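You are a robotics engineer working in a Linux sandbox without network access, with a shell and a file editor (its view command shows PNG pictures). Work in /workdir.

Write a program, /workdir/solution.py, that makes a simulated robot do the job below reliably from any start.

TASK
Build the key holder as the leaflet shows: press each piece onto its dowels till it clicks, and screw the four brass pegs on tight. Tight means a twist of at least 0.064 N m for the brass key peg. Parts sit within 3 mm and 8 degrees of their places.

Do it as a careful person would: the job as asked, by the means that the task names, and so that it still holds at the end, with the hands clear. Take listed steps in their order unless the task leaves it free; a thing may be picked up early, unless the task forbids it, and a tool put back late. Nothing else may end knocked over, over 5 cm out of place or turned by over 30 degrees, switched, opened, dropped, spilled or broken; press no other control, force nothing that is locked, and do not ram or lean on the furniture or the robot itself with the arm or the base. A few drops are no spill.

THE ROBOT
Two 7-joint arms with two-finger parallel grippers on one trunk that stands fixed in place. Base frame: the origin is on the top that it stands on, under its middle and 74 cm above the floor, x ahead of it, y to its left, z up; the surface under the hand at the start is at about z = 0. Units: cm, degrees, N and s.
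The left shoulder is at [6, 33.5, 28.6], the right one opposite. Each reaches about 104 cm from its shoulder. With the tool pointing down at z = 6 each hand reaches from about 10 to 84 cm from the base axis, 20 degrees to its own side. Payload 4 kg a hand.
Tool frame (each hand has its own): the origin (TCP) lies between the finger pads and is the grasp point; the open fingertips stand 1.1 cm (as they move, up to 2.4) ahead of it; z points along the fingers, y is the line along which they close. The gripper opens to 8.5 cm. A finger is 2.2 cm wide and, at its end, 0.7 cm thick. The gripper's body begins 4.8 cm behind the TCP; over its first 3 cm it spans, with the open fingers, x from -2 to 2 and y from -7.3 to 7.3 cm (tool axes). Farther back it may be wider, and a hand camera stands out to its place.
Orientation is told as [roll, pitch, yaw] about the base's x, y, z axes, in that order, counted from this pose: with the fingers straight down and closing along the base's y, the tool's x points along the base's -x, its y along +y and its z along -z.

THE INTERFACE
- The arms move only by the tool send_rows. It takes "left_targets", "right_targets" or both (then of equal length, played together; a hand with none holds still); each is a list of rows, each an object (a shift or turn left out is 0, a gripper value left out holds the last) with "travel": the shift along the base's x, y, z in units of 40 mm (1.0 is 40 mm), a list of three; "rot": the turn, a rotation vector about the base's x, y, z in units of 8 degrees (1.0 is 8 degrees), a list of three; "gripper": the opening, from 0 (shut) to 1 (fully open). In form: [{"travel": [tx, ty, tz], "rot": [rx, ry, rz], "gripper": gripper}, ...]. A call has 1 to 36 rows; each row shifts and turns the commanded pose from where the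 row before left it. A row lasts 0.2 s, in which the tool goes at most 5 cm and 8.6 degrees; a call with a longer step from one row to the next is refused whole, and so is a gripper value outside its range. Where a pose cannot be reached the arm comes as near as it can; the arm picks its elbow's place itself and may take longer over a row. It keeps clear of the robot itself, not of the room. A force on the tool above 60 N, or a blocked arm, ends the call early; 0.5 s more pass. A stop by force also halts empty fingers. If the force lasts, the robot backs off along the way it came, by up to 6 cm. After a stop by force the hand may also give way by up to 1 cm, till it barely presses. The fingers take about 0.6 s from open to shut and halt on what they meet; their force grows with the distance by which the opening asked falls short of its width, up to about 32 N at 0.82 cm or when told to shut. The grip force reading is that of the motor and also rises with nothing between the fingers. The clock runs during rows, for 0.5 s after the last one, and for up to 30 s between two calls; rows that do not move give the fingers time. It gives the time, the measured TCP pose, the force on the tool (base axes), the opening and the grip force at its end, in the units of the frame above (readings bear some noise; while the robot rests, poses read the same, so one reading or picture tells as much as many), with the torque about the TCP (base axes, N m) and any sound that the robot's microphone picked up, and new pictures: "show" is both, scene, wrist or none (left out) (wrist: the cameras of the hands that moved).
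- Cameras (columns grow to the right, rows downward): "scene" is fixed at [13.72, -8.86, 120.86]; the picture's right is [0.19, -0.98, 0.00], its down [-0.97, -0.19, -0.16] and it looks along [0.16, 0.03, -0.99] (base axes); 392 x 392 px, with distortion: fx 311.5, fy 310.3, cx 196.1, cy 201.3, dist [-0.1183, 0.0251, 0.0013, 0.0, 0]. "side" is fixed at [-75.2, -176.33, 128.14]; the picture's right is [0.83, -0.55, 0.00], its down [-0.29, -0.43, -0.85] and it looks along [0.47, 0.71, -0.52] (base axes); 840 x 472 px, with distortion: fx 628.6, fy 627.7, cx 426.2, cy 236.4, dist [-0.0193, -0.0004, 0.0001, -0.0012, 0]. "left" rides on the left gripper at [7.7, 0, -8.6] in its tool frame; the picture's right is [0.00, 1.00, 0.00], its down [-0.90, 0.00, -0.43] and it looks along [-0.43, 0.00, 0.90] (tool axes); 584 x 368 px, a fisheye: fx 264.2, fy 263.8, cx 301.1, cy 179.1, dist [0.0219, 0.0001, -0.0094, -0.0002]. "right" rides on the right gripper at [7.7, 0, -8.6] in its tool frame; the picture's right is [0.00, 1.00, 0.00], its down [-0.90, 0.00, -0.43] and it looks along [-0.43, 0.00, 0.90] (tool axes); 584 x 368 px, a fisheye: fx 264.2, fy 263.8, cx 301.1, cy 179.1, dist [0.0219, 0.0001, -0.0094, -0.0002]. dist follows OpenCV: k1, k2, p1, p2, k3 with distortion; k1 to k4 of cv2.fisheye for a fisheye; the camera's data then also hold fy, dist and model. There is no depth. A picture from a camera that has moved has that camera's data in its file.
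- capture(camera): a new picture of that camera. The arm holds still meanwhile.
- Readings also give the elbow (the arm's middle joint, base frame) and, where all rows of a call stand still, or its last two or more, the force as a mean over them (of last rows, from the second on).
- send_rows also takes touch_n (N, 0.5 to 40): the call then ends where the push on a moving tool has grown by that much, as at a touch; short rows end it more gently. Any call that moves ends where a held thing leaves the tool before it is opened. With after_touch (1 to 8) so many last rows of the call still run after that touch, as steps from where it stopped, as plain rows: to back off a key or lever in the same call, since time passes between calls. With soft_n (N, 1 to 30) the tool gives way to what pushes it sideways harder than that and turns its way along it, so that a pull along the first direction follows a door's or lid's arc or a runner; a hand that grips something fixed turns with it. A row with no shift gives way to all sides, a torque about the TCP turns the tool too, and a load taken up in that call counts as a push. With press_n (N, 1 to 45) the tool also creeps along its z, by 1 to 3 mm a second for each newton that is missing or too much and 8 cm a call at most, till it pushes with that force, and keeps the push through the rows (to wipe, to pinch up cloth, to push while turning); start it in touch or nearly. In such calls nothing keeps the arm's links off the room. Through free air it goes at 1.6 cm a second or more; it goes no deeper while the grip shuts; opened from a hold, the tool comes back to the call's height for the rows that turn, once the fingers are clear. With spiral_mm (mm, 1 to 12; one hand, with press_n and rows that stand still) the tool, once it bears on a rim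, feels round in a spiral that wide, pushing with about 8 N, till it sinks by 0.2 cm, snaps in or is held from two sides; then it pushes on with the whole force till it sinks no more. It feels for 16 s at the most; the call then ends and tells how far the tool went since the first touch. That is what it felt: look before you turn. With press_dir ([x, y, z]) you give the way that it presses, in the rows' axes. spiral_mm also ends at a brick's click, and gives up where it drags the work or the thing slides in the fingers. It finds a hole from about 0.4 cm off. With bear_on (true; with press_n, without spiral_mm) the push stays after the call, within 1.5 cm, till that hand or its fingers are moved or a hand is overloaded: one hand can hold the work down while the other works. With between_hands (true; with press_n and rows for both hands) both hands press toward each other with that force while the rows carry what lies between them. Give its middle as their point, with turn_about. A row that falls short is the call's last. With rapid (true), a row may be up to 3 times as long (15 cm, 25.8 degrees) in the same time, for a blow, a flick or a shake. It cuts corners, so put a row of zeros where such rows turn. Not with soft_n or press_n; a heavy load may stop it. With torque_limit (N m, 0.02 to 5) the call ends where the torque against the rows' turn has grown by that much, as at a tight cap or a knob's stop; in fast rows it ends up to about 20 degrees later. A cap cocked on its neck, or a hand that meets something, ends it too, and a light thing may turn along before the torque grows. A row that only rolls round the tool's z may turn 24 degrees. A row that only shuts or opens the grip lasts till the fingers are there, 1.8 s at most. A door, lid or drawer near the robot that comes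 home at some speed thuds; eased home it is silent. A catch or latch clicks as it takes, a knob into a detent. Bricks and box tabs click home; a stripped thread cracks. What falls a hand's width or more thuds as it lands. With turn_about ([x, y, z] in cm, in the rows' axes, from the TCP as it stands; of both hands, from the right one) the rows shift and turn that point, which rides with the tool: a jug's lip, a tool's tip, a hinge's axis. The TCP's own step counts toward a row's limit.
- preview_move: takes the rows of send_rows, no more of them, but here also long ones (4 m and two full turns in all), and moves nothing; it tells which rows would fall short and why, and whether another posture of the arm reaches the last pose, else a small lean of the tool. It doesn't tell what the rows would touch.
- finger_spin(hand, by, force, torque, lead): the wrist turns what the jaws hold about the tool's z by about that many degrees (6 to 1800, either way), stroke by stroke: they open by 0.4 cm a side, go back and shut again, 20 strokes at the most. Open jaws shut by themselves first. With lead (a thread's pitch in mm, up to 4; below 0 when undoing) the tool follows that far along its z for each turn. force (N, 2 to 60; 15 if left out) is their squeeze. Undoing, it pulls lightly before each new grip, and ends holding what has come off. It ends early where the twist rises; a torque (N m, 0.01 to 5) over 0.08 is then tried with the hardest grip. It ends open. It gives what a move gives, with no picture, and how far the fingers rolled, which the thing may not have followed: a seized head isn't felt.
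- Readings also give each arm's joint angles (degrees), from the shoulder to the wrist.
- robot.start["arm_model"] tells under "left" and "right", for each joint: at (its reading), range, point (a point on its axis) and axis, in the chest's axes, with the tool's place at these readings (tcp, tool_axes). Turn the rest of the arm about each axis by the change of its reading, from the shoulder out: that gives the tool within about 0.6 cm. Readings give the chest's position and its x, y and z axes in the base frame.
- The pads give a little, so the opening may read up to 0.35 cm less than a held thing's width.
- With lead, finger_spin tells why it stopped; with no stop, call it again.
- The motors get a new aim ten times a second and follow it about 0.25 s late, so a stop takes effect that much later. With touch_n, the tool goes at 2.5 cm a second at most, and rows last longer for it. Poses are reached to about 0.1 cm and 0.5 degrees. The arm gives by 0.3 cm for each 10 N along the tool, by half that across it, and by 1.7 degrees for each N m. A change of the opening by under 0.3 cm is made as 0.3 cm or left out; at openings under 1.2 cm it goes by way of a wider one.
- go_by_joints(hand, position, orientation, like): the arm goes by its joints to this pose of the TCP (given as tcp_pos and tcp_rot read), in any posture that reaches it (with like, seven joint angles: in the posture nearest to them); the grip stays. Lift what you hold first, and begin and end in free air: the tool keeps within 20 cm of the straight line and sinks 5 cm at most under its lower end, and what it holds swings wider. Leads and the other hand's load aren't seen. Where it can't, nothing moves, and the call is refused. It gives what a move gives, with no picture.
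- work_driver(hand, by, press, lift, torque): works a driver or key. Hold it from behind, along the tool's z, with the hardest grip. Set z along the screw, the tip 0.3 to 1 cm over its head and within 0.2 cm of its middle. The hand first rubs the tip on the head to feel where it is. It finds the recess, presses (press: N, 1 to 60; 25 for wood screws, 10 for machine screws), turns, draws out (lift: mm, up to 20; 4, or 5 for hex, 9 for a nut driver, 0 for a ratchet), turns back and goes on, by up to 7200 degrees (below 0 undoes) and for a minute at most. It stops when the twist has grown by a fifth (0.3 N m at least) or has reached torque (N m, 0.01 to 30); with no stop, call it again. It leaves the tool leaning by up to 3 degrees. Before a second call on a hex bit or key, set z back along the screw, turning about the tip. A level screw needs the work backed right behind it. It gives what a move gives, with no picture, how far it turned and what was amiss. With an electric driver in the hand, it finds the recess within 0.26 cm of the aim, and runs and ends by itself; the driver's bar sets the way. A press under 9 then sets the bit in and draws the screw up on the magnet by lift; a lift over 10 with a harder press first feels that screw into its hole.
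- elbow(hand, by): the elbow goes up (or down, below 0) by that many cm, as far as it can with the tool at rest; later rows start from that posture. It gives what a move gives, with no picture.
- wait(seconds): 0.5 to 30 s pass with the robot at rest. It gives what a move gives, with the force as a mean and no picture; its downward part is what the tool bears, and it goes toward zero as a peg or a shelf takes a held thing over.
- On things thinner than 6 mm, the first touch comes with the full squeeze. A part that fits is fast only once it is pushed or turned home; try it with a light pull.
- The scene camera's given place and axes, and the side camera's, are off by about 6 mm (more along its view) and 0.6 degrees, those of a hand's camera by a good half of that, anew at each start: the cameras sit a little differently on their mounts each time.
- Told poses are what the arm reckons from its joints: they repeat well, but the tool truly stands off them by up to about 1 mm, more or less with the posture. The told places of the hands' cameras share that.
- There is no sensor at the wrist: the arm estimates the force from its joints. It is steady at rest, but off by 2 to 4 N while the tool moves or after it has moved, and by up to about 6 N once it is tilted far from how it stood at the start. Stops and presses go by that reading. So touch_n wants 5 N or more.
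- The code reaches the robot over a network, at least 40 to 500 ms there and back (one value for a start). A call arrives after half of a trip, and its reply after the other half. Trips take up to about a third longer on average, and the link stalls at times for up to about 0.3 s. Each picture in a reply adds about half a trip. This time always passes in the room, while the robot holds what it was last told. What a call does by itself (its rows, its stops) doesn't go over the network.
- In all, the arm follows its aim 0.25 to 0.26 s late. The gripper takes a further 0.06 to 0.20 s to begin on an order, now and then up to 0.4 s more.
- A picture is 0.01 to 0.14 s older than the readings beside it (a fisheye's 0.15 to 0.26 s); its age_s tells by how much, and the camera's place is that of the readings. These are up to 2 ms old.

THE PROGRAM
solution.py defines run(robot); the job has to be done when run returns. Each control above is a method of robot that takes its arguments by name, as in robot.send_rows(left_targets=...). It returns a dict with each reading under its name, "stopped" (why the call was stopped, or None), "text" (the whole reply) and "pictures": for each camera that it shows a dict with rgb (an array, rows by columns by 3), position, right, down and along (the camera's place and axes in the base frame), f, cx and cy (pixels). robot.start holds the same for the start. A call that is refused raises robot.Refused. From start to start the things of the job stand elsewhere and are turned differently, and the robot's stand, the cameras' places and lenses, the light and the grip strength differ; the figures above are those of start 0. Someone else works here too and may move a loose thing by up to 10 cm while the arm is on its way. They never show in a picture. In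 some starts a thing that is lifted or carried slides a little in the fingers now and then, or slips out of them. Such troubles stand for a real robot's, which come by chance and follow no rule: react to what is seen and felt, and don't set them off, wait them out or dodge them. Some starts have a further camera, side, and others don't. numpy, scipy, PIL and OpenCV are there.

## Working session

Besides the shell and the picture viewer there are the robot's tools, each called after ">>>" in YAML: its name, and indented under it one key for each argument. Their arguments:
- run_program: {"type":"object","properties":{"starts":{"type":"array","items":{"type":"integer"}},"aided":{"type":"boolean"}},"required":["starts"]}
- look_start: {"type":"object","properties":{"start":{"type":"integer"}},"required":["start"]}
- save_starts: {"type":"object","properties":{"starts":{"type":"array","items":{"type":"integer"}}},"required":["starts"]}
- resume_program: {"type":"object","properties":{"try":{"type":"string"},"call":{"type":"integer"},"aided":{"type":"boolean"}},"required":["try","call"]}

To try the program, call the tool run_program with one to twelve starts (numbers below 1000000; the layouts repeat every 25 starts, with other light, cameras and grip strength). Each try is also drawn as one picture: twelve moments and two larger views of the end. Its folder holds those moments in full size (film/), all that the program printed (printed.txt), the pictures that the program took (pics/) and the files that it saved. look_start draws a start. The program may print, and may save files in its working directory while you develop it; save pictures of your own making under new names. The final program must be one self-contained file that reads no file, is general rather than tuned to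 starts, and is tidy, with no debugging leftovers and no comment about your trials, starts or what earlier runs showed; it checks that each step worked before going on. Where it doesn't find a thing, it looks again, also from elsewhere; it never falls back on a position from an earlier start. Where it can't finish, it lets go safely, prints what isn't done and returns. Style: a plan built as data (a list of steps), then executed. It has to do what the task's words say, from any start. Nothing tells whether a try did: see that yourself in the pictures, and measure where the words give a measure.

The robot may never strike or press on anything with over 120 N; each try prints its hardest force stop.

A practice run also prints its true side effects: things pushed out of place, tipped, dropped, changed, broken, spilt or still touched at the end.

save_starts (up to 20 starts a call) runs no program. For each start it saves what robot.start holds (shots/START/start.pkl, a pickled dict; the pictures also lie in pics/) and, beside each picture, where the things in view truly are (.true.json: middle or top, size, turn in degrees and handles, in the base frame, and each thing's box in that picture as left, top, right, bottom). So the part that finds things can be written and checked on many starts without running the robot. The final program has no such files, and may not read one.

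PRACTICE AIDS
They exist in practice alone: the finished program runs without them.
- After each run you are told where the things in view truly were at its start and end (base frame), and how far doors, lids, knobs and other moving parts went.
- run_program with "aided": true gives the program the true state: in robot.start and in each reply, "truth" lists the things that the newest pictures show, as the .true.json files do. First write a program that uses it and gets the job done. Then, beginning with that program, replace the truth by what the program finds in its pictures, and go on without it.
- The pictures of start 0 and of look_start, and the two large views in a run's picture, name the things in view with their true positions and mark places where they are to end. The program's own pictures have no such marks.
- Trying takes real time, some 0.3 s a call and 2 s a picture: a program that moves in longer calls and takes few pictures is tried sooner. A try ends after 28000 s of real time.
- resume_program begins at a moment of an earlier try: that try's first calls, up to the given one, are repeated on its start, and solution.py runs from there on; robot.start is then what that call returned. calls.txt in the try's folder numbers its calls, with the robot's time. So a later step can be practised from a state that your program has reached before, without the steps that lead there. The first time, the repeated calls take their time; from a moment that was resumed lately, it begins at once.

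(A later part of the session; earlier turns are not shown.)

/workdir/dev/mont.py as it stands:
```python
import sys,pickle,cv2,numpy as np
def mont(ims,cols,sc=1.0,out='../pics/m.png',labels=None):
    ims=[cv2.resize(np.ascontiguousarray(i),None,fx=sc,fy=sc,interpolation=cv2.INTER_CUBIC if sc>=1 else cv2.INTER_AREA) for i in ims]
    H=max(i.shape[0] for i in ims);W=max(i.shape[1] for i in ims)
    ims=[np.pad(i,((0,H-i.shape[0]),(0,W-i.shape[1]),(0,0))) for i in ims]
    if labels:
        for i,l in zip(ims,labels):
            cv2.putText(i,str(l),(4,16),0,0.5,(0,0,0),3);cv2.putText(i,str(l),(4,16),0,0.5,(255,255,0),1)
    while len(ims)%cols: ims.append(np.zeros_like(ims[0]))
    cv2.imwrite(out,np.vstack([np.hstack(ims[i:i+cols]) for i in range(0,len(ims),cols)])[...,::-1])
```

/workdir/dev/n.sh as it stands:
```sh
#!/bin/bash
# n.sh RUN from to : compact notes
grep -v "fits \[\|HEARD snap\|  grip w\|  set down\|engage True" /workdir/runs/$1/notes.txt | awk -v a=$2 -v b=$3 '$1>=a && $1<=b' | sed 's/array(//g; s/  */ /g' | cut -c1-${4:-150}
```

```bash
cd /workdir; cat src/j_run.py src/h_take.py
```

```text
# ---------------------------------------------------------------------------------------------
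# Carrying out the plan
# ---------------------------------------------------------------------------------------------

ATTEMPTS = 30


def advance(bench, step):
    """Makes one move with a part for this step."""
    part, move = approach(bench, step)
    if move.aim == "drag":
        return drag(bench, part, move)
    poses = [pose @ move.grip for pose in (part.pose, move.target) if pose is not None]
    try:
        take(part, move)
        if distance(part.pose, bench.board @ step.seat) < 0.7 and part.upright and not comes_off(bench, move.hand):
            print(f"The {step.kind.name} is fast on its seat already.")
            part.pose, part.step = bench.board @ step.seat, step
            move.hand.release(SLACK)
        elif move.aim == "hand over":
            hand_over(bench, part, step, move.hand)
        elif move.aim == "put away":
            put_away(bench, move.hand, step)
        elif move.aim == "set down":
            set_down(bench, move.hand, move.target)
        else:
            attach(bench, move, step)
    except Setback:
        part.score = 0.0
        bench.shunned += [(move.hand, pose) for pose in poses]
        raise


def recover(bench, step):
    """Leaves both hands empty and clear of the work."""
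    for hand in bench.hands:
        if hand.holding and hand.width < 0.5:
            hand.holding.fallen = True
            bench.lose(hand.holding)
            hand.holding = None
        hand.rise()
        if hand.holding:
            put_away(bench, hand, step)


def carry_out(bench, plan):
    """Works through the steps in their order; one that has come undone is taken up again."""
    attempts = dict.fromkeys(plan, 0)
    while step := next((step for step in plan if step in bench.pending()), None):
        if attempts[step] == ATTEMPTS:
            raise Impasse(f"the {step.kind.name} could not be fitted")
        if attempts[step] == 0:
            bench.shunned.clear()
        attempts[step] += 1
        try:
            recover(bench, step)
            advance(bench, step)
        except (Setback, ValueError) as setback:
            print(f"Trying again, as {setback}.")


def stand_clear(bench, step):
    """Sets down what is still held, and takes both hands away from the work."""
    for _ in range(3):
        with suppress(Setback):
            recover(bench, step)
            for hand in bench.hands:
                bench.make_way(hand, apply(bench.board, raised(BOARD.outline)))
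            return


def run(robot):
    bench = Bench(robot)
    try:
        get_bearings(bench)
        survey(bench)
        carry_out(bench, PLAN)
    except (Impasse, Setback) as reason:
        print(f"Stopping, as {reason}.")
    left = bench.pending()
    if bench.table is not None:
        stand_clear(bench, (left or PLAN)[0])
    print("Not done: " + ", ".join(step.kind.name for step in left) + "." if left else "The key holder is built.")


# ---------------------------------------------------------------------------------------------
# Taking a part, setting it down and handing it over
# ---------------------------------------------------------------------------------------------

def mesh_angle(view, pose):
    """By how much the sieve's wires are turned from the pose's axes."""
    points = grid(*[np.linspace(-1.3, 1.3, 45)] * 2)
    lightness = sample(view.tints[..., 0], view.project(apply(pose, raised(points, SIEVE.height / 2)))[None])[0]
    window = np.maximum(0, 1 - (points ** 2).sum(axis=1) / 1.3 ** 2)
    ripple = window * (lightness - np.average(lightness, weights=window))
    waves = circle(2 * math.pi / MESH_PITCH, corners=360)[:180]
    power = np.abs(np.exp(1j * waves @ points.T) @ ripple) ** 2
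    return wrap((power[:90] + power[90:]).argmax(), 90)


def upside_down(view, part):
    """Whether the picture shows holes in the face taken for the part's top, or none in its underside."""
    kind, facing = part.kind, unit(apply(inverse(part.pose), view.eye))[2]

    def lightness(points, percent):
        pixels = view.project(apply(part.pose, raised(points, math.copysign(kind.height / 2, facing))))
        return np.percentile(sample(view.tints[..., 0], pixels), percent) if view.shows(pixels).all() else math.nan

    holes, percent = (kind.holes + [(y, x) for x, y in kind.holes], 0) if kind is WINDOW else (kind.holes, 15)
    darker = np.array([lightness(circle(0.12, *hole, 8), 50) - lightness(circle(0.55, *hole, 16), percent) for hole in holes])
    return abs(facing) > 0.4 and np.isfinite(darker).any() and (darker < -0.2).any() == (facing > 0)


def examine(bench, view, part):
    """What a close picture shows of a part: at its place as it should rest, or else any way up, or else round about."""
    kind, mask = part.kind, bench.bare_top(view)
    seen = fit_part(view, kind, part.place, 1.5, mask)
    if BOARD.contains(apply(inverse(bench.board), seen.pose[:3, 3] * (1, 1, 0) + UP)):
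        seen.score = 0.0
    if part.fallen or seen.score < SURE + 0.15:
        odd = fit_fallen(view, kind, part.pose, 2.5, mask, bench.ground())
        seen = surest([seen, replace(odd, score=odd.score - (0.08 if part.fallen else 0.18)), *detect(view, kind, mask)])
    if part.fallen and part.score > seen.score:
        still = rate(view, kind, refine(view, [(kind.solid, np.eye(4))], part.pose, (0.1, 0.1, 0.05, 1, 1, 1)), mask, True)
        if still.score > max(0.3, seen.score - 0.1):
            seen = replace(still, score=(still.score + part.score) / 2)
    seen.fallen |= part.fallen
    if seen.fallen and kind is not PEG:
        if seen.pose[:3, 2] @ part.pose[:3, 2] < 0:
            seen.pose = seen.pose @ turn(y=180)
        if upside_down(view, seen):
            seen.pose = seen.pose @ turn(y=180)
    if seen.fallen and seen.upright and not seen.askew:
        seen = fit_part(view, kind, seen.place, 0.6, mask)
    if kind is SIEVE and not seen.fallen:
        seen.pose = spun(seen.pose, mesh_angle(view, seen.pose))
    return seen


def sight(bench, hand, part):
    """Takes a close look at a loose part, and gives it as it is now, or None if it has gone."""
    view = bench.look(hand)
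    bench.lose(part)
    bench.blank(view, part.kind)
    seen = examine(bench, view, part)
    if seen.score < SURE - 0.05 or distance(seen.pose, part.pose) > 3:
        print(f"The {part.kind.name} is not where it was.")
        bench.doubted.append(part)
    if seen.score < SURE - 0.05:
        return None
    bench.parts.append(seen)
    return seen


def approach(bench, step):
    """Brings a hand over a part for this step; gives the part, and a move that close looks bear out."""
    seen, agreed = None, 0
    for _ in range(8):
        if missing(step.kind, bench.parts):
            search(bench, step.kind)
        parts = sorted(bench.loose(step.kind), key=lambda part: (
            part is not bench.parts[-1], not part.upright, distance(part.pose, bench.board @ step.seat)))
        since = len(bench.shunned)
        for part, move in ((part, move) for part in parts for move in Planner(bench, part, step).moves()):
            lookout = move.hand.over(part.pose @ move.grip)
            if part is seen and alike(lookout, move.hand.pose):
                return part, move
            if not bench.mishaps(move.hand, lookout, since):
                with suppress(NoWay):
                    bench.go(move.hand, lookout, move.opening)
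                    break
                bench.shunned.append((move.hand, lookout))
        else:
            bench.lose(parts[0])
            bench.doubted.append(parts[0])
            raise Setback(f"no hand can get at the {step.kind.name}")
        if part is seen and agreed >= 2:
            return part, move
        earlier, seen = seen, sight(bench, move.hand, part)
        agreed = agreed + 1 if part is earlier and seen and cdist(seen.corners, part.corners).min(axis=1).max() < 0.4 else 0
    raise Setback(f"the {step.kind.name} is not to be made out")


def close_on(hand, part, grip, width):
    """Shuts the fingers, which centre the part between them and square it."""
    pose = part.pose
    hand.grip(0)
    if hand.width < 0.5 or abs(hand.width - width + 0.05) > (1.0 if part.fallen else 0.35):
        hand.release(max(1.0, width + 1 - hand.width))
        part.fallen = True
        raise Setback(f"the fingers did not get the {part.kind.name} as meant")
    hand.holding = part
    hand.held = nudged(inverse(grip), difference(inverse(hand.pose) @ pose, inverse(grip)) * (1, 0, 1, 0, 1, 0))


def take(part, move):
    hand, pose = move.hand, part.pose @ move.grip
    hand.move(hand.over(pose), opening=move.opening, rest=3)
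    if hand.move(pose, 1.0, touch_n=8)["stopped"]:
        raise Setback(f"the fingers met something by the {part.kind.name}")
    hand.settle(pose, 0.08, 0.6)
    close_on(hand, part, move.grip, move.width)


def drag(bench, part, move):
    """Presses the shut fingers on a part and pulls it over the table."""
    hand, pose = move.hand, part.pose @ move.grip
    bench.shunned.append((hand, pose))
    hand.move(hand.over(pose), opening=0, rest=3)
    if hand.move(shift(z=0.8) @ pose, 1.0, touch_n=8)["stopped"] or not hand.move(shift(z=-0.6) @ pose, 0.15, touch_n=5)["stopped"]:
        raise Setback(f"the fingers did not come down on the {part.kind.name}")
    hand.move(move.target @ inverse(part.pose) @ hand.pose, 0.5, press_n=7, press_dir=[0, 0, -1])
    part.pose = move.target
    hand.rise()


def set_down(bench, hand, target):
    part, pose = hand.holding, target @ inverse(hand.held)
    bench.go(hand, hand.over(pose))
    early = hand.move(shift(z=0.9) @ pose, 1.0, touch_n=8)["stopped"]
    if early and not part.fallen:
        part.fallen = True
        raise Setback(f"something is in the way of the {part.kind.name}")
    if early or not hand.move(shift(z=-0.8) @ pose, 0.15, touch_n=5)["stopped"]:
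        part.fallen = True
    hand.release(1.6)
    part.pose = target
    hand.rise()


def put_away(bench, hand, step):
    """Sets the held part down on the side that is farthest from the hand: on a free spot, or else straight below."""
    part, grip = hand.holding, inverse(hand.held)
    rest = Part(part.kind, DOWN @ hand.held).settled
    rest.pose[2, 3] += max(0, 0.25 - apply(rest.pose @ grip, hand_shape(hand.width))[:, 2].min())
    for move in sorted(islice(Planner(bench, part, step).settings(Move(hand, grip, hand.width, 0, 0), rest), 16), key=lambda move: move.cost):
        with suppress(NoWay):
            bench.shunned.append((hand, move.target @ grip))
            return set_down(bench, hand, move.target)
    part.fallen = True
    hand.move(shift(z=-apply(hand.pose, hand.shape(hand.width))[:, 2].min()) @ hand.pose, 0.4, touch_n=6)
    hand.release(SLACK)
    hand.rise()


def hand_over(bench, part, step, giver):
    """The other hand takes a long part a quarter turn farther round, and sets it down."""
    taker = bench.other(giver)
    for _ in range(2):
        grip, width = taking_over(part.kind, inverse(giver.held))
        for pose in islice(Planner(bench, part, step).showings(giver, inverse(giver.held)), 6):
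            with suppress(NoWay):
                bench.go(giver, pose @ inverse(giver.held))
                bench.travel(taker, part.pose @ grip @ shift(z=-5), width + 3)
                break
        else:
            raise Setback("the hands cannot meet")
        view = bench.look(taker)
        fit = refit(view, part, giver.pose[:3, :3])
        if fit.support > 0.4:
            part.pose = fit.pose
        if not upside_down(view, part):
            break
        giver.held = giver.held @ turn(y=180)
    else:
        raise Setback(f"the {part.kind.name} shows holes on both sides")
    pose = part.pose @ grip
    taker.move(pose @ shift(z=-4))
    if taker.move(pose, 1.0, touch_n=8)["stopped"]:
        taker.move(pose @ shift(z=-5))
        raise Setback(f"the fingers met the {part.kind.name} too early")
    taker.settle(pose, 0.08, 0.6)
    close_on(taker, part, grip, width)
    giver.release(2.0)
    giver.move(giver.pose @ shift(z=-5), 1.5)
    part.pose = taker.pose @ taker.held
    put_away(bench, taker, step)
```

```bash
cd /workdir; grep FLIP runs/03[23]_*/notes.txt | grep -v start47 | head; dev/n.sh 033_start45 1380 1900 170
```

```text
1385 c543 p63 line_up held [-0.07 -0.04 -0. -0. 0. -0.17] miss [-0.01 -0.02 1.14 0.03 0.05 0.11]
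1398 c552 p63 lower h0.31 F [0.2, 2.8, 0.2]
1401 c553 p63 press {'press_n': 14, 'spiral_mm': 2.5} went [-0.02 0.07 0.39] 0.10 F [-1.1, 3.3, 3.8] ): SANK
1404 c556 p64 seated True 0.89/0.66 [ 0.03 0.03 0. 0. 0. -0.08]
1412 c561 p65 sight ledge ('0.67', [-0. , -0.02, 0. ]), '')
1412 c561 p65 take ledge fit left at [26.2 24.13 1.6 ] r26 t196 l0 w1.40 -> [25.43 6. 2.8 ] t148 c0.8
1430 c571 p66 line_up held [ 0.04 0.07 -0. 0. -0. 0.44] miss [-0.12 -0.33 2.56 0.59 -0.07 -0.55]
1443 c581 p66 lower h0.57 F [-0.8, 0.9, 1.8]
1446 c582 p66 press {'press_n': 14, 'spiral_mm': 2.5} went [ 0.02 -0.03 0.71] 0.10 F [-1.3, 0.7, 3.7] : SANK
1449 c585 p67 seated True 0.83/0.70 [-0.02 0. -0. 0. -0. 0.27]
1457 c588 p68 PRINT The shelf is not where it was.
1457 c588 p68 sight shelf None
1457 c588 p68 search shelf
1463 c591 p69 found 0.63 [51.82 46.17 0.7 ] 90
1468 c594 p70 PRINT The shelf is not where it was.
1468 c594 p70 sight shelf None
1468 c594 p70 search shelf
1473 c597 p71 found 0.50 [51.82 46.17 0.7 ] 90
1478 c600 p72 PRINT The shelf is not where it was.
1478 c600 p72 sight shelf None
1478 c600 p72 search shelf
1500 c613 p75 found 0.49 [51.69 46.15 0.7 ] 90
1506 c616 p76 PRINT The shelf is not where it was.
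1506 c616 p76 sight shelf None
1506 c616 p76 search shelf
1561 c646 p83 found 0.68 [26.79 14.36 5.47] 29
1601 c650 p84 holes False
1601 c650 p84 sight shelf ('0.58', [-0.63, -2.3 , 0.05]), 'FALLEN tilt 32')
1601 c650 p84 take shelf set down left at [26.16 12.07 5.52] r30 t135 l32 w1.40 -> [42.41 29.01 1.3 ] t187 c2.0
1614 c654 p84 PRINT Trying again, as the fingers did not get the shelf as meant.
1629 c660 p85 holes False
1629 c660 p85 sight shelf ('0.62', [ 0.33, 2.26, -0.03]), 'FALLEN tilt 22')
1629 c660 p85 take shelf set down right at [26.49 14.32 5.5 ] r52 t154 l22 w1.40 -> [ 39.45 -18.99 1.3 ] t171 c1.8
1643 c665 p85 PRINT Trying again, as the fingers did not get the shelf as meant.
1656 c671 p86 holes False
1656 c671 p86 sight shelf ('0.72', [-1.69, -0.16, -3.5 ]), 'FALLEN tilt 8')
1666 c674 p87 holes False
1666 c674 p87 sight shelf ('0.80', [ 0.57, -0.32, 0.8 ]), 'FALLEN tilt 4')
1675 c677 p88 holes False
1675 c677 p88 sight shelf ('0.80', [-0.03, -0.03, -0.01]), 'FALLEN tilt 4')
1675 c677 p88 take shelf put away left at [25.34 13.81 2.79] r27 t135 l0 w1.41 c0.6
1691 c683 p88 HEARD pop
1693 c684 p88 PRINT Trying again, as the shelf slipped out of the fingers.
1693 c684 p88 search shelf
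1697 c687 p89 found 0.77 [35.64 22.31 2.2 ] 15
1708 c690 p90 holes False
1708 c690 p90 sight shelf ('0.57', [ 1.3 , -1.15, -0.9 ]), '')
1717 c693 p91 sight shelf ('0.54', [-0.03, 0.34, -0.6 ]), '')
1717 c693 p91 take shelf hand over left at [36.91 21.49 0.7 ] r31 t297 l0 w2.60 c0.1
1729 c698 p91 PRINT Trying again, as the fingers did not get the shelf as meant.
1740 c704 p92 holes False
1740 c704 p92 sight shelf ('0.70', [-0.03, -0.01, 0.97]), 'FALLEN tilt 7')
1740 c704 p92 take shelf set down right at [36.88 21.48 1.67] r64 t140 l7 w1.40 -> [ 39.45 -18.99 1.3 ] t191 c0.6
1768 c716 p93 holes False
1768 c716 p93 sight shelf ('0.70', [0.55, 0.12, 0. ]), '')
1768 c716 p93 take shelf fit right at [ 40. -18.87 1.3 ] r35 t192 l0 w1.40 -> [34.63 13.2 2.5 ] t147 c-0.5
1783 c722 p93 PRINT Trying again, as the way down to the board is not free.
1810 c734 p94 sight shelf ('0.73', [0.36, 0.78, 0. ]), '')
1810 c734 p94 take shelf fit left at [ 39.8 -18.22 1.3 ] r62 t118 l0 w1.40 -> [34.63 13.2 2.5 ] t128 c-0.5
1823 c740 p94 PRINT Trying again, as the way down to the board is not free.
1842 c750 p95 sight shelf ('0.68', [0.31, 0.13, 0. ]), '')
1842 c750 p95 take shelf fit left at [42.72 29.14 1.3 ] r35 t217 l0 w1.40 -> [34.63 13.2 2.5 ] t308 c1.4
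1860 c762 p96 PRINT Trying again, as the board is not to be made out.
1880 c772 p97 sight shelf ('0.76', [ 0.02, -0.12, 0. ]), '')
1883 c775 p98 sight shelf ('0.65', [-0.06, 0.19, -0. ]), '')
1883 c775 p98 take shelf fit left at [42.38 29.09 1.3 ] r38 t129 l0 w1.40 -> [34.63 13.2 2.5 ] t302 c1.6
1900 c783 p99 PRINT Trying again, as the board is not to be made out.
```

```bash
cd /workdir; cat src/ee_parts.py src/b_kit.py
```

```text
# ---------------------------------------------------------------------------------------------
# Finding the parts
# ---------------------------------------------------------------------------------------------

SURE = 0.45
WIDE = (3.5, 2.5, 2.0, 1.5, 1.0, 0.8)
FAINT = (MORTAR, SIEVE)             # their colour is nearly the table's
WARM = np.array([-0.1, 0.06, 0.1])  # how the board's light tints what lies on it


@dataclass(eq=False)
class Part:
    kind: Kind
    pose: np.ndarray
    score: float = 1.0
    step: Step = None               # where it has been fitted
    fallen: bool = False            # whether it may be any way up

    @property
    def corners(self):
        return apply(self.pose, self.kind.solid.corners)

    @property
    def place(self):
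        """Its pose without its tilt."""
        return shift(*self.pose[:3, 3]) @ turn(z=heading(self.pose[:3, 0]))

    @property
    def upright(self):
        return self.settled.pose[2, 2] > 0.9

    @property
    def settled(self):
        """The part as it would rest on the table, on the side that is most nearly down."""
        axis = np.abs(self.pose[2, :3]).argmax()
        pose = levelled(self.pose, np.eye(3)[axis] * np.sign(self.pose[2, axis]))
        return Part(self.kind, shift(z=-apply(pose, self.kind.solid.corners)[:, 2].min()) @ pose)

    @property
    def askew(self):
        """Whether it lies on something or leans against it."""
        miss = difference(self.pose, self.settled.pose)
        return abs(miss[2]) > 0.4 or np.linalg.norm(miss[3:]) > 5

    def overlaps(self, other):
        return any(b.kind.solid.contains(apply(inverse(b.pose) @ a.pose, 0.7 * a.kind.solid.skin)).any()
                   for a, b in ((self, other), (other, self)))


def surest(parts):
    return max(parts, key=lambda part: part.score)


def colour_of(kind, slack=1.0, fallen=False):
    tints = np.array([kind.tint, kind.bare or kind.tint, kind.tint + WARM] if fallen else [kind.tint])
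    spread = 0.07 + 0.25 * math.hypot(*kind.tint[1:])
    return (tints.min(axis=0) + tints.max(axis=0)) / 2, slack * (1.3 if fallen else 1) * np.array([0.65, spread, spread]) + np.ptp(tints, axis=0) / 2


def grown(mask, pixels):
    return cv2.dilate(mask.astype(np.uint8), cv2.getStructuringElement(cv2.MORPH_ELLIPSE, (2 * pixels + 1,) * 2)) > 0


def stands_out(tints):
    return (np.linalg.norm(tints[..., 1:], axis=-1) > 0.11) | (tints[..., 0] < -0.7)


def rate(view, kind, fit, mask, fallen=False):
    """The part that a match shows, and how sure that is: by its edges, by its colour, and by that colour's end at its outline."""
    inside, colour = view.silhouette(kind.solid, fit.pose), colour_of(kind, fallen=fallen)
    if not (inside & view.free).any():
        return Part(kind, fit.pose, 0.0, fallen=fallen)
    margin, tint = math.ceil(0.4 * view.scale(fit.pose[:3, 3])), view.tints[inside & view.free].mean(axis=0)
    around = view.tints[grown(inside, 2 * margin + 1) & ~grown(inside, margin + 1) & (view.free if fallen else mask)]
    runs_on = (stands_out(around) * likeness(around, (tint, (0.4, 0.08, 0.08)) if fallen else colour)).sum() / (len(around) + 30)
    whole = min(1.0, fit.seen / (0.7 if kind in LONG else 0.8))
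    return Part(kind, fit.pose, fit.support * whole * likeness(tint, colour) * (1 - runs_on), fallen=fallen)


def polished(view, kind, pose, slack, axes=np.eye(3), windows=WIDE):
    """The match of a part near this pose. The ends of a long bar count for little in that, so they are sought as well."""
    bodies = [(kind.solid, np.eye(4))]
    fit = refine(view, bodies, pose, slack, axes, windows=windows)
    return refine(view, bodies, lengthwise(view, kind.solid, fit.pose), slack, axes, windows=WIDE) if kind in LONG else fit


def fit_part(view, kind, place, reach, mask, least=0.12):
    """The best match of a loose part within reach of a place, in any way that it can rest.

    A bar is taken to lie about along the place's x.
    """
    scale = view.scale(place[:3, 3])
    step = min(12, 320 / (kind.solid.size.max() * scale))
    guesses = []
    for rest, period in kind.rests:
        for angle in step * np.arange(-4, 5) if kind in BARS else np.arange(0, period or 1, step):
            pose = shift(z=-place[2, 3]) @ place @ turn(z=angle) @ rest
            pixels, score = best_shift(view, [(kind.solid, pose)], math.ceil(reach * scale))
            guesses.append((score, shifted_in_picture(view, pose, pixels)))
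    guesses.sort(key=lambda guess: -guess[0])
    fits = [polished(view, kind, pose, (0.4, 0.4, 0, 0, 0, 6)) for score, pose in guesses[:8] if score > max(least, 0.7 * guesses[0][0])]
    return surest([Part(kind, place, 0.0), *(rate(view, kind, fit, mask) for fit in fits)])


def attitudes(kind, yaw):
    """Turns that bring a part into any attitude, in groups of like ones. The longest bars stay about level and near this yaw."""
    if kind in LONG:
        return [[turn(z=yaw + by) @ turn(y=pitch) @ turn(x=roll) for by, pitch in grid(range(-39, 40, 3), range(-12, 13, 4))]
                for roll in range(0, 180, 30)]
    period = 0 if kind.round else kind.period
    groups = [(tilt, np.arange(0, period or 1, 45 if tilt % 180 else 360)) for tilt in (0, 15, 32, 60, 120, 148, 165, 180)]
    groups += [(90, [roll]) for roll in np.arange(0, period or 1, 22.5)]
    return [[turn(z=yaw + by) @ turn(y=tilt) @ turn(z=roll) for roll in rolls for by in range(0, 360 if tilt % 180 else period or 1, 12)]
            for tilt, rolls in groups]


def unrest(kind, pose, ground):
    """By how much a part in this pose sinks into the table or the ground's hulls, or lacks support on some side."""
    points = apply(pose, kind.surface)
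    heights = np.min([points[:, 2], *(hull.gaps(points) for hull in ground)], axis=0)
    sides = (points - pose[:3, 3])[:, :2] @ unit(np.r_[pose[:2, :3].T, -pose[:2, :3].T]).T > -0.3
    return max(-heights.min(), np.where(sides, heights[:, None], math.inf).min(axis=0).max())


def landed(view, kind, pose, ground, slack):
    """The pose moved along the line of sight, by about the slack, so that the part comes to rest."""
    ray = view.eye - pose[:3, 3]
    ground = [hull for hull, gap in zip(ground, gaps(apply(pose, kind.surface), ground, 2 * slack)) if gap < 2 * slack]
    poses = [(share, shift(*share * slack * ray / ray[2]) @ pose) for share in np.linspace(-2, 3, 31)]
    return min(poses, key=lambda entry: entry[0] ** 2 + (unrest(kind, entry[1], ground) / 0.15) ** 2)[1]


def rough_matches(view, kind, near, reach):
    """Poses within reach of this one, in attitudes of all sorts, that roughly match a part's edges and colour."""
    scale, middle = 5.0, np.r_[near[:2, 3], min(near[2, 3], 2.5)]
    small, pixels = view.from_above(middle, scale, reach + kind.solid.size.max() / 2 + 3), math.ceil(reach * scale)
    coloured = view.free * likeness(cv2.GaussianBlur(view.tints, (0, 0), 0.4 * view.scale(middle)), colour_of(kind, 1.25, True))
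    weights = cv2.getRectSubPix(sample(0.2 + coloured.astype(np.float32), small.source), (2 * pixels + 1,) * 2, small.project(middle))
    leaders, others = [], []
    for group in attitudes(kind, heading(near[:3, 0])):
        guesses = []
        for attitude in group:
            moved, score = best_shift(small, [(kind.solid, shift(*middle) @ attitude)], pixels, weights)
            guesses.append((score, shift(*middle + (*moved * (1, -1) / scale, 0)) @ attitude))
        guesses.sort(key=lambda guess: -guess[0])
        leaders, others = leaders + guesses[:2], others + guesses[2:]
    return small, [pose for _, pose in leaders + sorted(others, key=lambda guess: -guess[0])[:12]]


def fit_fallen(view, kind, near, reach, mask, ground):
    """The best match of a part within reach of a pose, where it may be any way up and lie on the ground's hulls."""
    small, guesses = rough_matches(view, kind, near, reach)
    merits = {}

    def weigh(pose, slack):
        part = rate(view, kind, polished(view, kind, pose, slack), mask, True)
        square = np.abs(part.pose[2, :3]).max() > 0.99
        merits[part] = part.score + 0.07 * square - 0.35 * np.clip(unrest(kind, part.pose, ground) - 0.2, 0, 2)

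    def pursue(pose, depth):
        pose = landed(view, kind, pose, ground, depth)
        rough = refine(small, [(kind.solid, np.eye(4))], pose, (0.6, 0.6, 0.8, 12, 12, 8), windows=(2.0, 1.5, 1.5, 1.0))
        weigh(rough.pose, (0.3, 0.3, 0.6, 6, 6, 4))

    def leaders():
        return sorted(merits, key=merits.get)[-2:]

    for guess, depth in product(guesses, (0.1, 1.5) if kind in BARS else (1.5,)):
        pursue(guess, depth)
    for part, roll in product(leaders(), range(-60, 61, 20) if kind in BARS else ()):
        pursue(part.pose @ turn(x=roll), 1.0)
    score = surest(leaders()).score
    for part in leaders():
        for pose in (part.pose, shift(z=part.pose[2, 3] - part.settled.pose[2, 3]) @ part.settled.pose):
            weigh(landed(view, kind, pose, ground, 0.6), (0.2, 0.2, 0, 0, 0, 4))
    return replace(leaders()[-1], score=score)


def detect(view, kind, mask):
    """The loose parts of this kind that the picture may show within the mask."""
    smooth = cv2.GaussianBlur(view.tints, (0, 0), 1.5)
    coloured = mask & view.free & (likeness(smooth, colour_of(kind, 1.25)) > 0.5)
    if kind in FAINT:
        rough = cv2.cornerMinEigenVal(np.ascontiguousarray(smooth[..., 0]), 21) > 1e-3
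        plain = ~grown(np.linalg.norm(smooth[..., 1:], axis=2) > 0.2, 10)
        cells = np.round(view.on_level(view.pixels[coloured & rough & plain], 1.5)[:, :2] / 4) * 4
        parts = [fit_part(view, kind, shift(*cell), 2.5, mask, 0.22) for cell, count in zip(*np.unique(cells, axis=0, return_counts=True))
                 if count > 1.2 * view.scale(np.r_[cell, 0]) ** 2]
        return [part for part in parts if part.score > SURE + 0.1]
    found = []
    coloured &= stands_out(smooth)
    for _ in range(3 if kind is PEG else 1):
        new = [part for patch in patches(coloured) for part in [fit_patch(view, kind, patch, mask)] if part and part.score > SURE]
        found += new
        for part in new:
            coloured &= ~grown(view.silhouette(kind.solid, part.pose), 3)
    return found


def missing(kind, parts):
    """How many parts of this kind the kit holds besides these."""
    return sum(step.kind is kind for step in PLAN) - sum(part.kind is kind for part in parts)


def choose(sightings, known=()):
    """The surest sightings that together with the known parts make up no more than the kit."""
    chosen = list(known)
    for part in sorted(sightings, key=lambda part: -part.score - 0.008 * part.kind.solid.size.max()):
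        if missing(part.kind, chosen) and not any(part.overlaps(other) for other in chosen):
            chosen.append(part)
    return chosen


def patches(mask):
    mask = cv2.morphologyEx(mask.astype(np.uint8), cv2.MORPH_OPEN, np.ones((3, 3)))
    count, labels, stats, _ = cv2.connectedComponentsWithStats(cv2.morphologyEx(mask, cv2.MORPH_CLOSE, np.ones((7, 7))))
    return [np.argwhere(labels == label)[:, ::-1].astype(float) for label in range(1, count) if stats[label, 4] > 25]


def fit_patch(view, kind, pixels, mask):
    """The best match of a part with a patch of its colour."""
    points = view.on_level(pixels, min(kind.height, 3) * 0.7)[:, :2]
    (x, y), sides, angle = cv2.minAreaRect(points.astype(np.float32))
    size = kind.solid.size.max()
    area = len(pixels) / view.scale(np.array([x, y, 0])) ** 2
    if not 0.45 * size < max(sides) < 1.6 * size + 6 or area < 0.2 * size * kind.solid.size.min():
        return None
    place = shift(x, y) @ turn(z=angle if sides[0] > sides[1] else angle + 90)
    return fit_part(view, kind, place, np.clip(1.2 + abs(max(sides) - size) / 2, 0, 4), mask)


def refit(view, part, axes):
    """The best match of a held part that may have slid or tipped between the fingers."""
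    fits = []
    for tilt in (0, -6, 6, -14, 14):
        pose = nudged(part.pose, np.array([0, 0, 0, 0, tilt, 0]), axes)
        pixels, _ = best_shift(view, [(part.kind.solid, pose)], math.ceil(view.scale(pose[:3, 3])))
        fits.append(polished(view, part.kind, shifted_in_picture(view, pose, pixels), (0.5, 0.2, 0.5, 1, 6, 2), axes, (4, *WIDE)))
    return max(fits, key=lambda fit: fit.support * fit.seen)


# ---------------------------------------------------------------------------------------------
# The kit, as the leaflet shows it. Board frame: x to the right, y toward the roof.
# ---------------------------------------------------------------------------------------------

@dataclass(eq=False)
class Kind:
    name: str
    solid: Solid
    tint: tuple                     # its mean colour, as in View.tints
    period: float                   # it looks the same after a turn of so many degrees
    holes: list
    holds: list                     # where it is gripped: x, y, and the turn of the fingers' line from y
    lying: np.ndarray = None        # its pose on the table when it lies on its side
    bare: tuple = None              # the colour of its sides and underside, where that differs

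    @property
    def height(self):
        return self.solid.size[2]

    @property
    def round(self):
        return self.holds is ALL_ROUND

    @cached_property
    def surface(self):
        return filled(self.solid.corners, 0.6)

    @property
    def rests(self):
        """The poses in which it is laid out on the table, each with its period."""
        standing = (shift(z=self.height / 2), self.period)
        return [standing] if self.lying is None else [standing, (self.lying, self.period or 360)]


def pair(x, y):
    return [(-x, -y), (x, y)]


def bar(name, length, height, tint, hole, offsets):
    holds = [(x, 0, 0) for x in sorted({0, *offsets, *(-x for x in offsets)})]
    return Kind(name, slab(rectangle(length, 1.4), height), tint, 180, pair(hole, 0), holds, shift(z=0.7) @ turn(x=90))


ALL_ROUND = [(0, 0, angle) for angle in range(0, 180, 15)]
PANES = [rectangle(1.35, 1.35, *middle) for middle in rectangle(1.72, 1.72)]
MESH_PITCH = 0.55
OVEN = [rectangle(2.65, 1.75, 0, -0.65), rectangle(5.7, 0.5, 0, 1.5)]

WINDOW = Kind("window", slab(rectangle(4.2, 4.2), 1.6, PANES), (-0.3, -0.2, 0.23), 90, pair(1.1, 0), [(0, 0, 0), (0, 0, 90)],
              bare=(-0.5, -0.5, 0.4))
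DOOR = Kind("door", slab(rectangle(4.2, 8.4), 1.6), (-0.7, -0.4, -0.26), 180, pair(0, 2.6), [(0, 0, 90)])
SIEVE = Kind("sieve", slab(circle(1.9, corners=36), 1.6), (0.1, 0.09, 0.07), 90, [(0, 0)], ALL_ROUND, bare=(-0.1, 0.18, 0.22))
PESTLE = Kind("pestle", slab(mirrored((0.5, -2.9), (0.8, -2.5), (0.8, -1.2), (0.5, -0.5), (0.5, 0.5), (0.8, 1.2), (0.8, 2.5), (0.5, 2.9)), 1.8),
              (-0.85, 0.19, 0.09), 180, pair(0, 1.8), [(0, 0, 90)])
POT = Kind("pot", slab(mirrored((1.1, -1.3), (1.8, -0.6), (1.9, 0.2), (1.4, 1.3)), 2.0),
           (-1.1, 0.07, 0.03), 360, pair(0.8, 0), [(0, 0, 0)])
MORTAR = Kind("mortar", slab(mirrored((1.7, -2.2), (1.7, -1.5), (1.0, -0.7), (1.83, 0.6), (1.9, 2.2)), 2.2),
              (-0.35, 0.03, 0.0), 360, pair(0, 1.5), [(0, 1.2, 90)])
STOVE = Kind("stove", slab(rectangle(6.0, 3.8), 2.2, OVEN), (-0.75, 0.76, 0.1), 360, pair(1.8, 0), [(0, 0, 90)])
JAR = Kind("water jar", slab(mirrored((0.85, -1.9), (1.5, -0.8), (1.5, 0.4), (0.7, 1.2), (0.9, 1.9)), 2.0),
           (-0.4, 0.58, 0.3), 360, pair(0, 0.7), [(0, -0.2, 90)])
CHEESE = Kind("cheese", slab(circle(1.3), 1.8), (-0.15, 0.16, 0.74), 0, [(0, 0)], ALL_ROUND)
ROOF = bar("roof", 26.6, 4.0, (-0.95, 0.09, 0.06), 10, [4.3])
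LEDGE = bar("ledge", 24.0, 3.2, (-0.68, 0.4, 0.27), 9, [3.15, 4.1])
SHELF = bar("shelf", 8.8, 2.6, (-0.7, 0.4, 0.28), 2.8, [2.2])
BARS = (ROOF, LEDGE, SHELF)
LONG = (ROOF, LEDGE)
PEG = Kind("brass peg", Solid(circle(1), [(0.88, -1.7), (0.88, -0.63), (0.55, -0.5), (0.55, 0.31), (1, 0.6), (1, 1.45), (0.78, 1.7)]),
           (-0.5, 0.25, 0.61), 0, [(0, 0)], ALL_ROUND, shift(z=0.95) @ turn(y=-88))


@dataclass(eq=False)
class Step:
    page: int
    kind: Kind
    place: tuple                    # x, y and turn on the board

    @property
    def seat(self):
        x, y, angle = self.place
        return shift(x, y, BOARD_TOP + self.kind.height / 2) @ turn(z=angle)

    @property
    def pins(self):
        pin = STUD if self.kind is PEG else DOWEL
        return [(pin, self.seat @ shift(x, y, -self.kind.height / 2)) for x, y in self.kind.holes]


PLAN = [
    Step(2, WINDOW, (8.4, 13.6, 0)),
    Step(2, DOOR, (8.4, 5.0, 0)),
    Step(2, PEG, (-9, -4.2, 0)),
    Step(2, PEG, (-3, -4.2, 0)),
    Step(2, PEG, (3, -4.2, 0)),
    Step(2, PEG, (9, -4.2, 0)),
    Step(3, SIEVE, (1.4, 13.8, 0)),
    Step(3, PESTLE, (0.2, 8.2, 0)),
    Step(3, POT, (-7.8, 6.0, 0)),
    Step(3, MORTAR, (0.2, 3.0, 0)),
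    Step(3, STOVE, (-7.8, 2.7, 0)),
    Step(4, ROOF, (0, 16.8, 13.5)),
    Step(4, LEDGE, (0, 0, 0)),
    Step(4, SHELF, (-7.2, 9.2, 0)),
    Step(4, JAR, (-4.8, 11.9, 0)),
    Step(4, CHEESE, (-9.8, 11.3, 0)),
]
```

```bash
cd /workdir; cat dev/runlib.py; cat dev/show.py; ls runs/033_start45/pics | sed -n '64,90p' | tr '\n' ' '; grep -n "survey" runs/033_start45/notes.txt | head -2; grep -n "shelf" runs/033_start45/notes.txt | head -5
```

```text
from lib import *
KINDS=list({s.kind.name:s.kind for s in PLAN}.values())
def kind_of(t):
    n=t['name']
    return [k for k in KINDS if k.name.split()[-1]==n.split()[-1]][0]
def true_pose(t):
    k=kind_of(t); x,y,z=t['centre']; P=shift(x,y,0)@turn(z=t['yaw'])
    if k is PEG and z<1.3: return P@shift(z=0.95)@turn(y=-88)
    if k in (LEDGE,SHELF,ROOF) and z<0.9: return P@shift(z=0.7)@turn(x=90)
    return P@shift(z=k.height/2+(1.2 if z>k.height/2+0.6 else 0))@turn(z=13.5 if k is ROOF else 0)
class Replay:
    class Refused(Exception): pass
    def __init__(s,n): s.start=pickle.load(open(f'../shots/{n%25}/start.pkl','rb'))
    def capture(s,camera): return {'pictures':{camera:s.pic}}
def load(run):
    L=pickle.load(open(f'../runs/{run}/log.pkl','rb')); r=Replay(int(run.split('start')[1])); b=Bench(r)
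    if os.path.exists(f'../runs/{run}/bench.pkl'):
        d=pickle.load(open(f'../runs/{run}/bench.pkl','rb')); b.board=d['board']; b.table=d['table']; b.furniture={(('mast',k) if isinstance(k,int) else ('leaflet',0) if k=='leaflet' else k):Hull(c) for k,c in d['furniture'].items()}
        if b.furniture.pop('board',None): b.furniture.update({("board", index): Hull(apply(b.board, corners)) for index, corners in enumerate([BOARD.corners, *BATTENS])})
        for h,m in zip(b.hands,d['mounts']): h.mount=m; h.board=b.board
        b.walls=[Hull(c) for c in d.get('walls',[])]
    def view(i):
        l=L[i]; r.pic=l[1]; b.link.reading=l[2]; h={x.name:x for x in b.hands}.get(l[2]['camera']); v=b.look(h); v.hand=h; v.tag=l[0]; v.truth=l[2].get('truth'); return v
    return b,L,view
def all_truth(L,sel=None):
    th={}
    for l in L:
        for t in l[2].get('truth') or []: th[(t['name'],tuple(t['centre']))]=t
    return list(th.values())
def table_mask(b,v):
    for n,h in b.furniture.items(): 
        if n!='board': v.cover(h.corners)
    xy=apply(inverse(b.board),v.on_level(v.pixels,0))[...,:2]
    m=(v.free>0)&((xy>b.table[0]+1)&(xy<b.table[1]-1)).all(axis=2)&(np.linalg.norm(v.on_level(v.pixels,0)-v.eye,axis=2)<52)
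    m=m.astype(np.uint8); v.cover(b.furniture['board'].corners,0,m); return m
KIND={k.name:k for k in KINDS}
def load2(run):
    b,L,view0=load(run)
    def view(i):
        st=L[i][2]['state']
        if st:
            b.parts=[Part(KIND[n],P,1.0,PLAN[k] if k is not None else None) for n,P,k in st['parts']]
            for h,(m,hi,held) in zip(b.hands,st['hands']): h.holding=b.parts[hi] if hi is not None else None; h.held=held
        return view0(i)
    return b,L,view
from runlib import *
run=sys.argv[1]; b,L,view=load2(run); ims=[]; idx=[int(x) for x in sys.argv[3:]]; mode=sys.argv[2]
for i in idx:
    v=view(i); h=v.hand
    if mode=='raw': ims.append(overlay(v,[],sc=1 if len(idx)>4 else 1.4)); continue
    if mode=='all': ims.append(overlay(v,[(p.kind.solid,p.pose) for p in b.parts if np.linalg.norm(p.pose[:3,3]-v.eye)<45],sc=1 if len(idx)>4 else 1.4)); continue
    if h.holding: P=h.pose@h.held; k=h.holding.kind
    else:
        p=min(b.parts,key=lambda p:distance(p.pose,h.pose)); P=p.pose; k=p.kind
    r=int(v.scale(P[:3,3])*(min(k.solid.size.max(),8)*0.5+1.2)); sc=200/r
    if mode=='fit':
        f=refine(v,[(k.solid,np.eye(4))],P,(.15,.15,.01,.1,.1,1),h.pose[:3,:3],windows=(4,3,2,1.5,1,.8)); P=f.pose; print(i,k.name,f.support)
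    ims.append(overlay(v,[] if mode=='crop' else [(k.solid,P)],sc=sc,crop=(P[:3,3],r)))
mont(ims,{'raw':2 if len(idx)<5 else 3,'all':2 if len(idx)<5 else 3}.get(mode,4),1.0,labels=idx)
1054_left.png 105_left.json 105_left.png 1069_left.json 1069_left.png 1072_left.json 1072_left.png 1084_left.json 1084_left.png 1089_right.json 1089_right.png 1101_right.json 1101_right.png 1113_right.json 1113_right.png 1132_right.json 1132_right.png 1141_right.json 1141_right.png 1153_left.json 1153_left.png 1159_left.json 1159_left.png 1164_right.json 1164_right.png 116_left.json 116_left.png 4: 102 c56 p18 survey 16 [('leaflet', 0)] []
179:1457 c588 p68 PRINT The shelf is not where it was.
180:1457 c588 p68   sight shelf None
181:1457 c588 p68 search shelf
183:1468 c594 p70 PRINT The shelf is not where it was.
184:1468 c594 p70   sight shelf None
```

```bash
cd /workdir/dev; export OMP_NUM_THREADS=1 OPENBLAS_NUM_THREADS=1; grep -n "def mont" -A12 lib.py; python show.py 033_start45 all 67 68 69 82 
```

```text
(no output)
```

```bash
cd /workdir/dev; cat lib.py; ls -t *.png /tmp/*.png 2>/dev/null | head -3
```

```text
import glob,pickle,json,time,sys,os
for _f in sorted(glob.glob('/workdir/src/[a-y]*.py')):
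    exec(compile(open(_f).read(),_f,'exec'))
from mont import mont
np.set_printoptions(precision=3,suppress=True,linewidth=170)
def toolpose(r,h):
    T=np.eye(4); T[:3,:3]=Rotation.from_euler('xyz',r[h+'_tcp_rot'],degrees=True).as_matrix(); T=T@DOWN; T[:3,3]=r[h+'_tcp_pos']; return T
def oldview(l,mount=np.eye(4)):
    d,r=l[1],l[2]
    h=min(('left','right'),key=lambda h:np.linalg.norm(np.array(r[h+'_tcp_pos'])-d['position']))
    v=View(d,mount); v.hand=h; v.rgb=d['rgb']; v.tool=toolpose(r,h); v.width=r[h+'_width']
    for c in gripper_pieces(v.width): v.cover(apply(v.tool,c),2)
    return v
def overlay(v,bodies,sc=3,crop=None,blockers=(),col=(0,255,0),im=None,showmask=False):
    base=np.clip(v.image,0,255).astype(np.uint8) if im is None else None
    if im is None:
        if showmask:
            base=base.copy(); e=cv2.morphologyEx(v.free,cv2.MORPH_GRADIENT,np.ones((2,2)))>0; base[e]=(255,0,255)
        im=cv2.resize(base,None,fx=sc,fy=sc,interpolation=cv2.INTER_CUBIC)
    if bodies:
        P=visible_edges(v,bodies,blockers)[0]; uv=v.project(P)
        for (x,y),ok in zip(uv,v.shows(uv)):
            cv2.circle(im,(int(((x+.5)*sc-.5)*16),int(((y+.5)*sc-.5)*16)),14,col if ok else (255,0,0),-1,cv2.LINE_AA,4)
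    if crop is not None:
        c=v.project(np.array(crop[0],float)); r=crop[1]
        im=cv2.getRectSubPix(im,(int(2*r*sc),int(2*r*sc)),(float(c[0]*sc),float(c[1]*sc)))
    return im
/tmp/m.png
```

View /tmp/m.png

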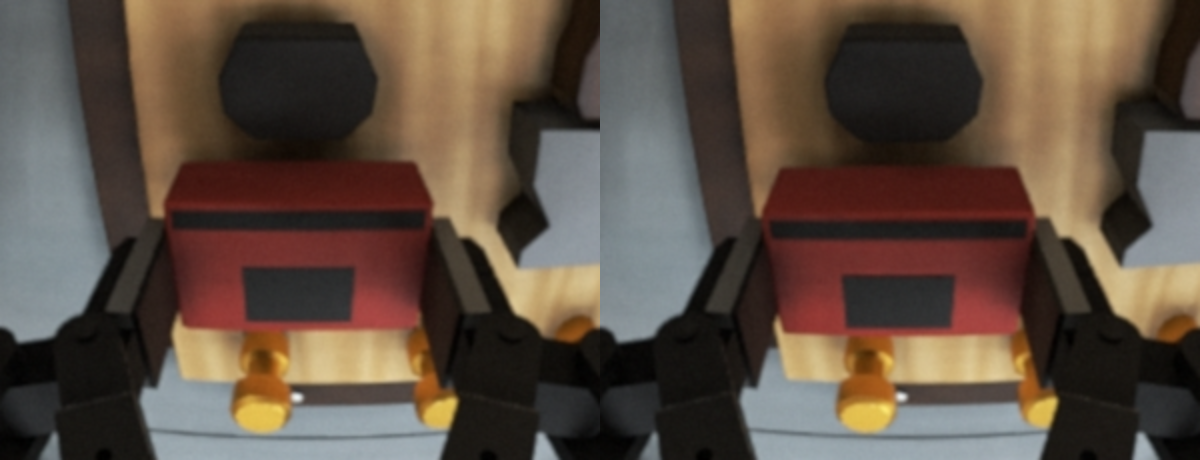

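```bash
cd /workdir/dev; cat mont.py; ls -lt /tmp/*.png /workdir/*.png /workdir/dev/*.png 2>/dev/null | head -5
```

```text
import sys,pickle,cv2,numpy as np
def mont(ims,cols,sc=1.0,out='../pics/m.png',labels=None):
    ims=[cv2.resize(np.ascontiguousarray(i),None,fx=sc,fy=sc,interpolation=cv2.INTER_CUBIC if sc>=1 else cv2.INTER_AREA) for i in ims]
    H=max(i.shape[0] for i in ims);W=max(i.shape[1] for i in ims)
    ims=[np.pad(i,((0,H-i.shape[0]),(0,W-i.shape[1]),(0,0))) for i in ims]
    if labels:
        for i,l in zip(ims,labels):
            cv2.putText(i,str(l),(4,16),0,0.5,(0,0,0),3);cv2.putText(i,str(l),(4,16),0,0.5,(255,255,0),1)
    while len(ims)%cols: ims.append(np.zeros_like(ims[0]))
    cv2.imwrite(out,np.vstack([np.hstack(ims[i:i+cols]) for i in range(0,len(ims),cols)])[...,::-1])
-rw-r--r-- 1 agent agent 424636 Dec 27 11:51 /tmp/m.png
```

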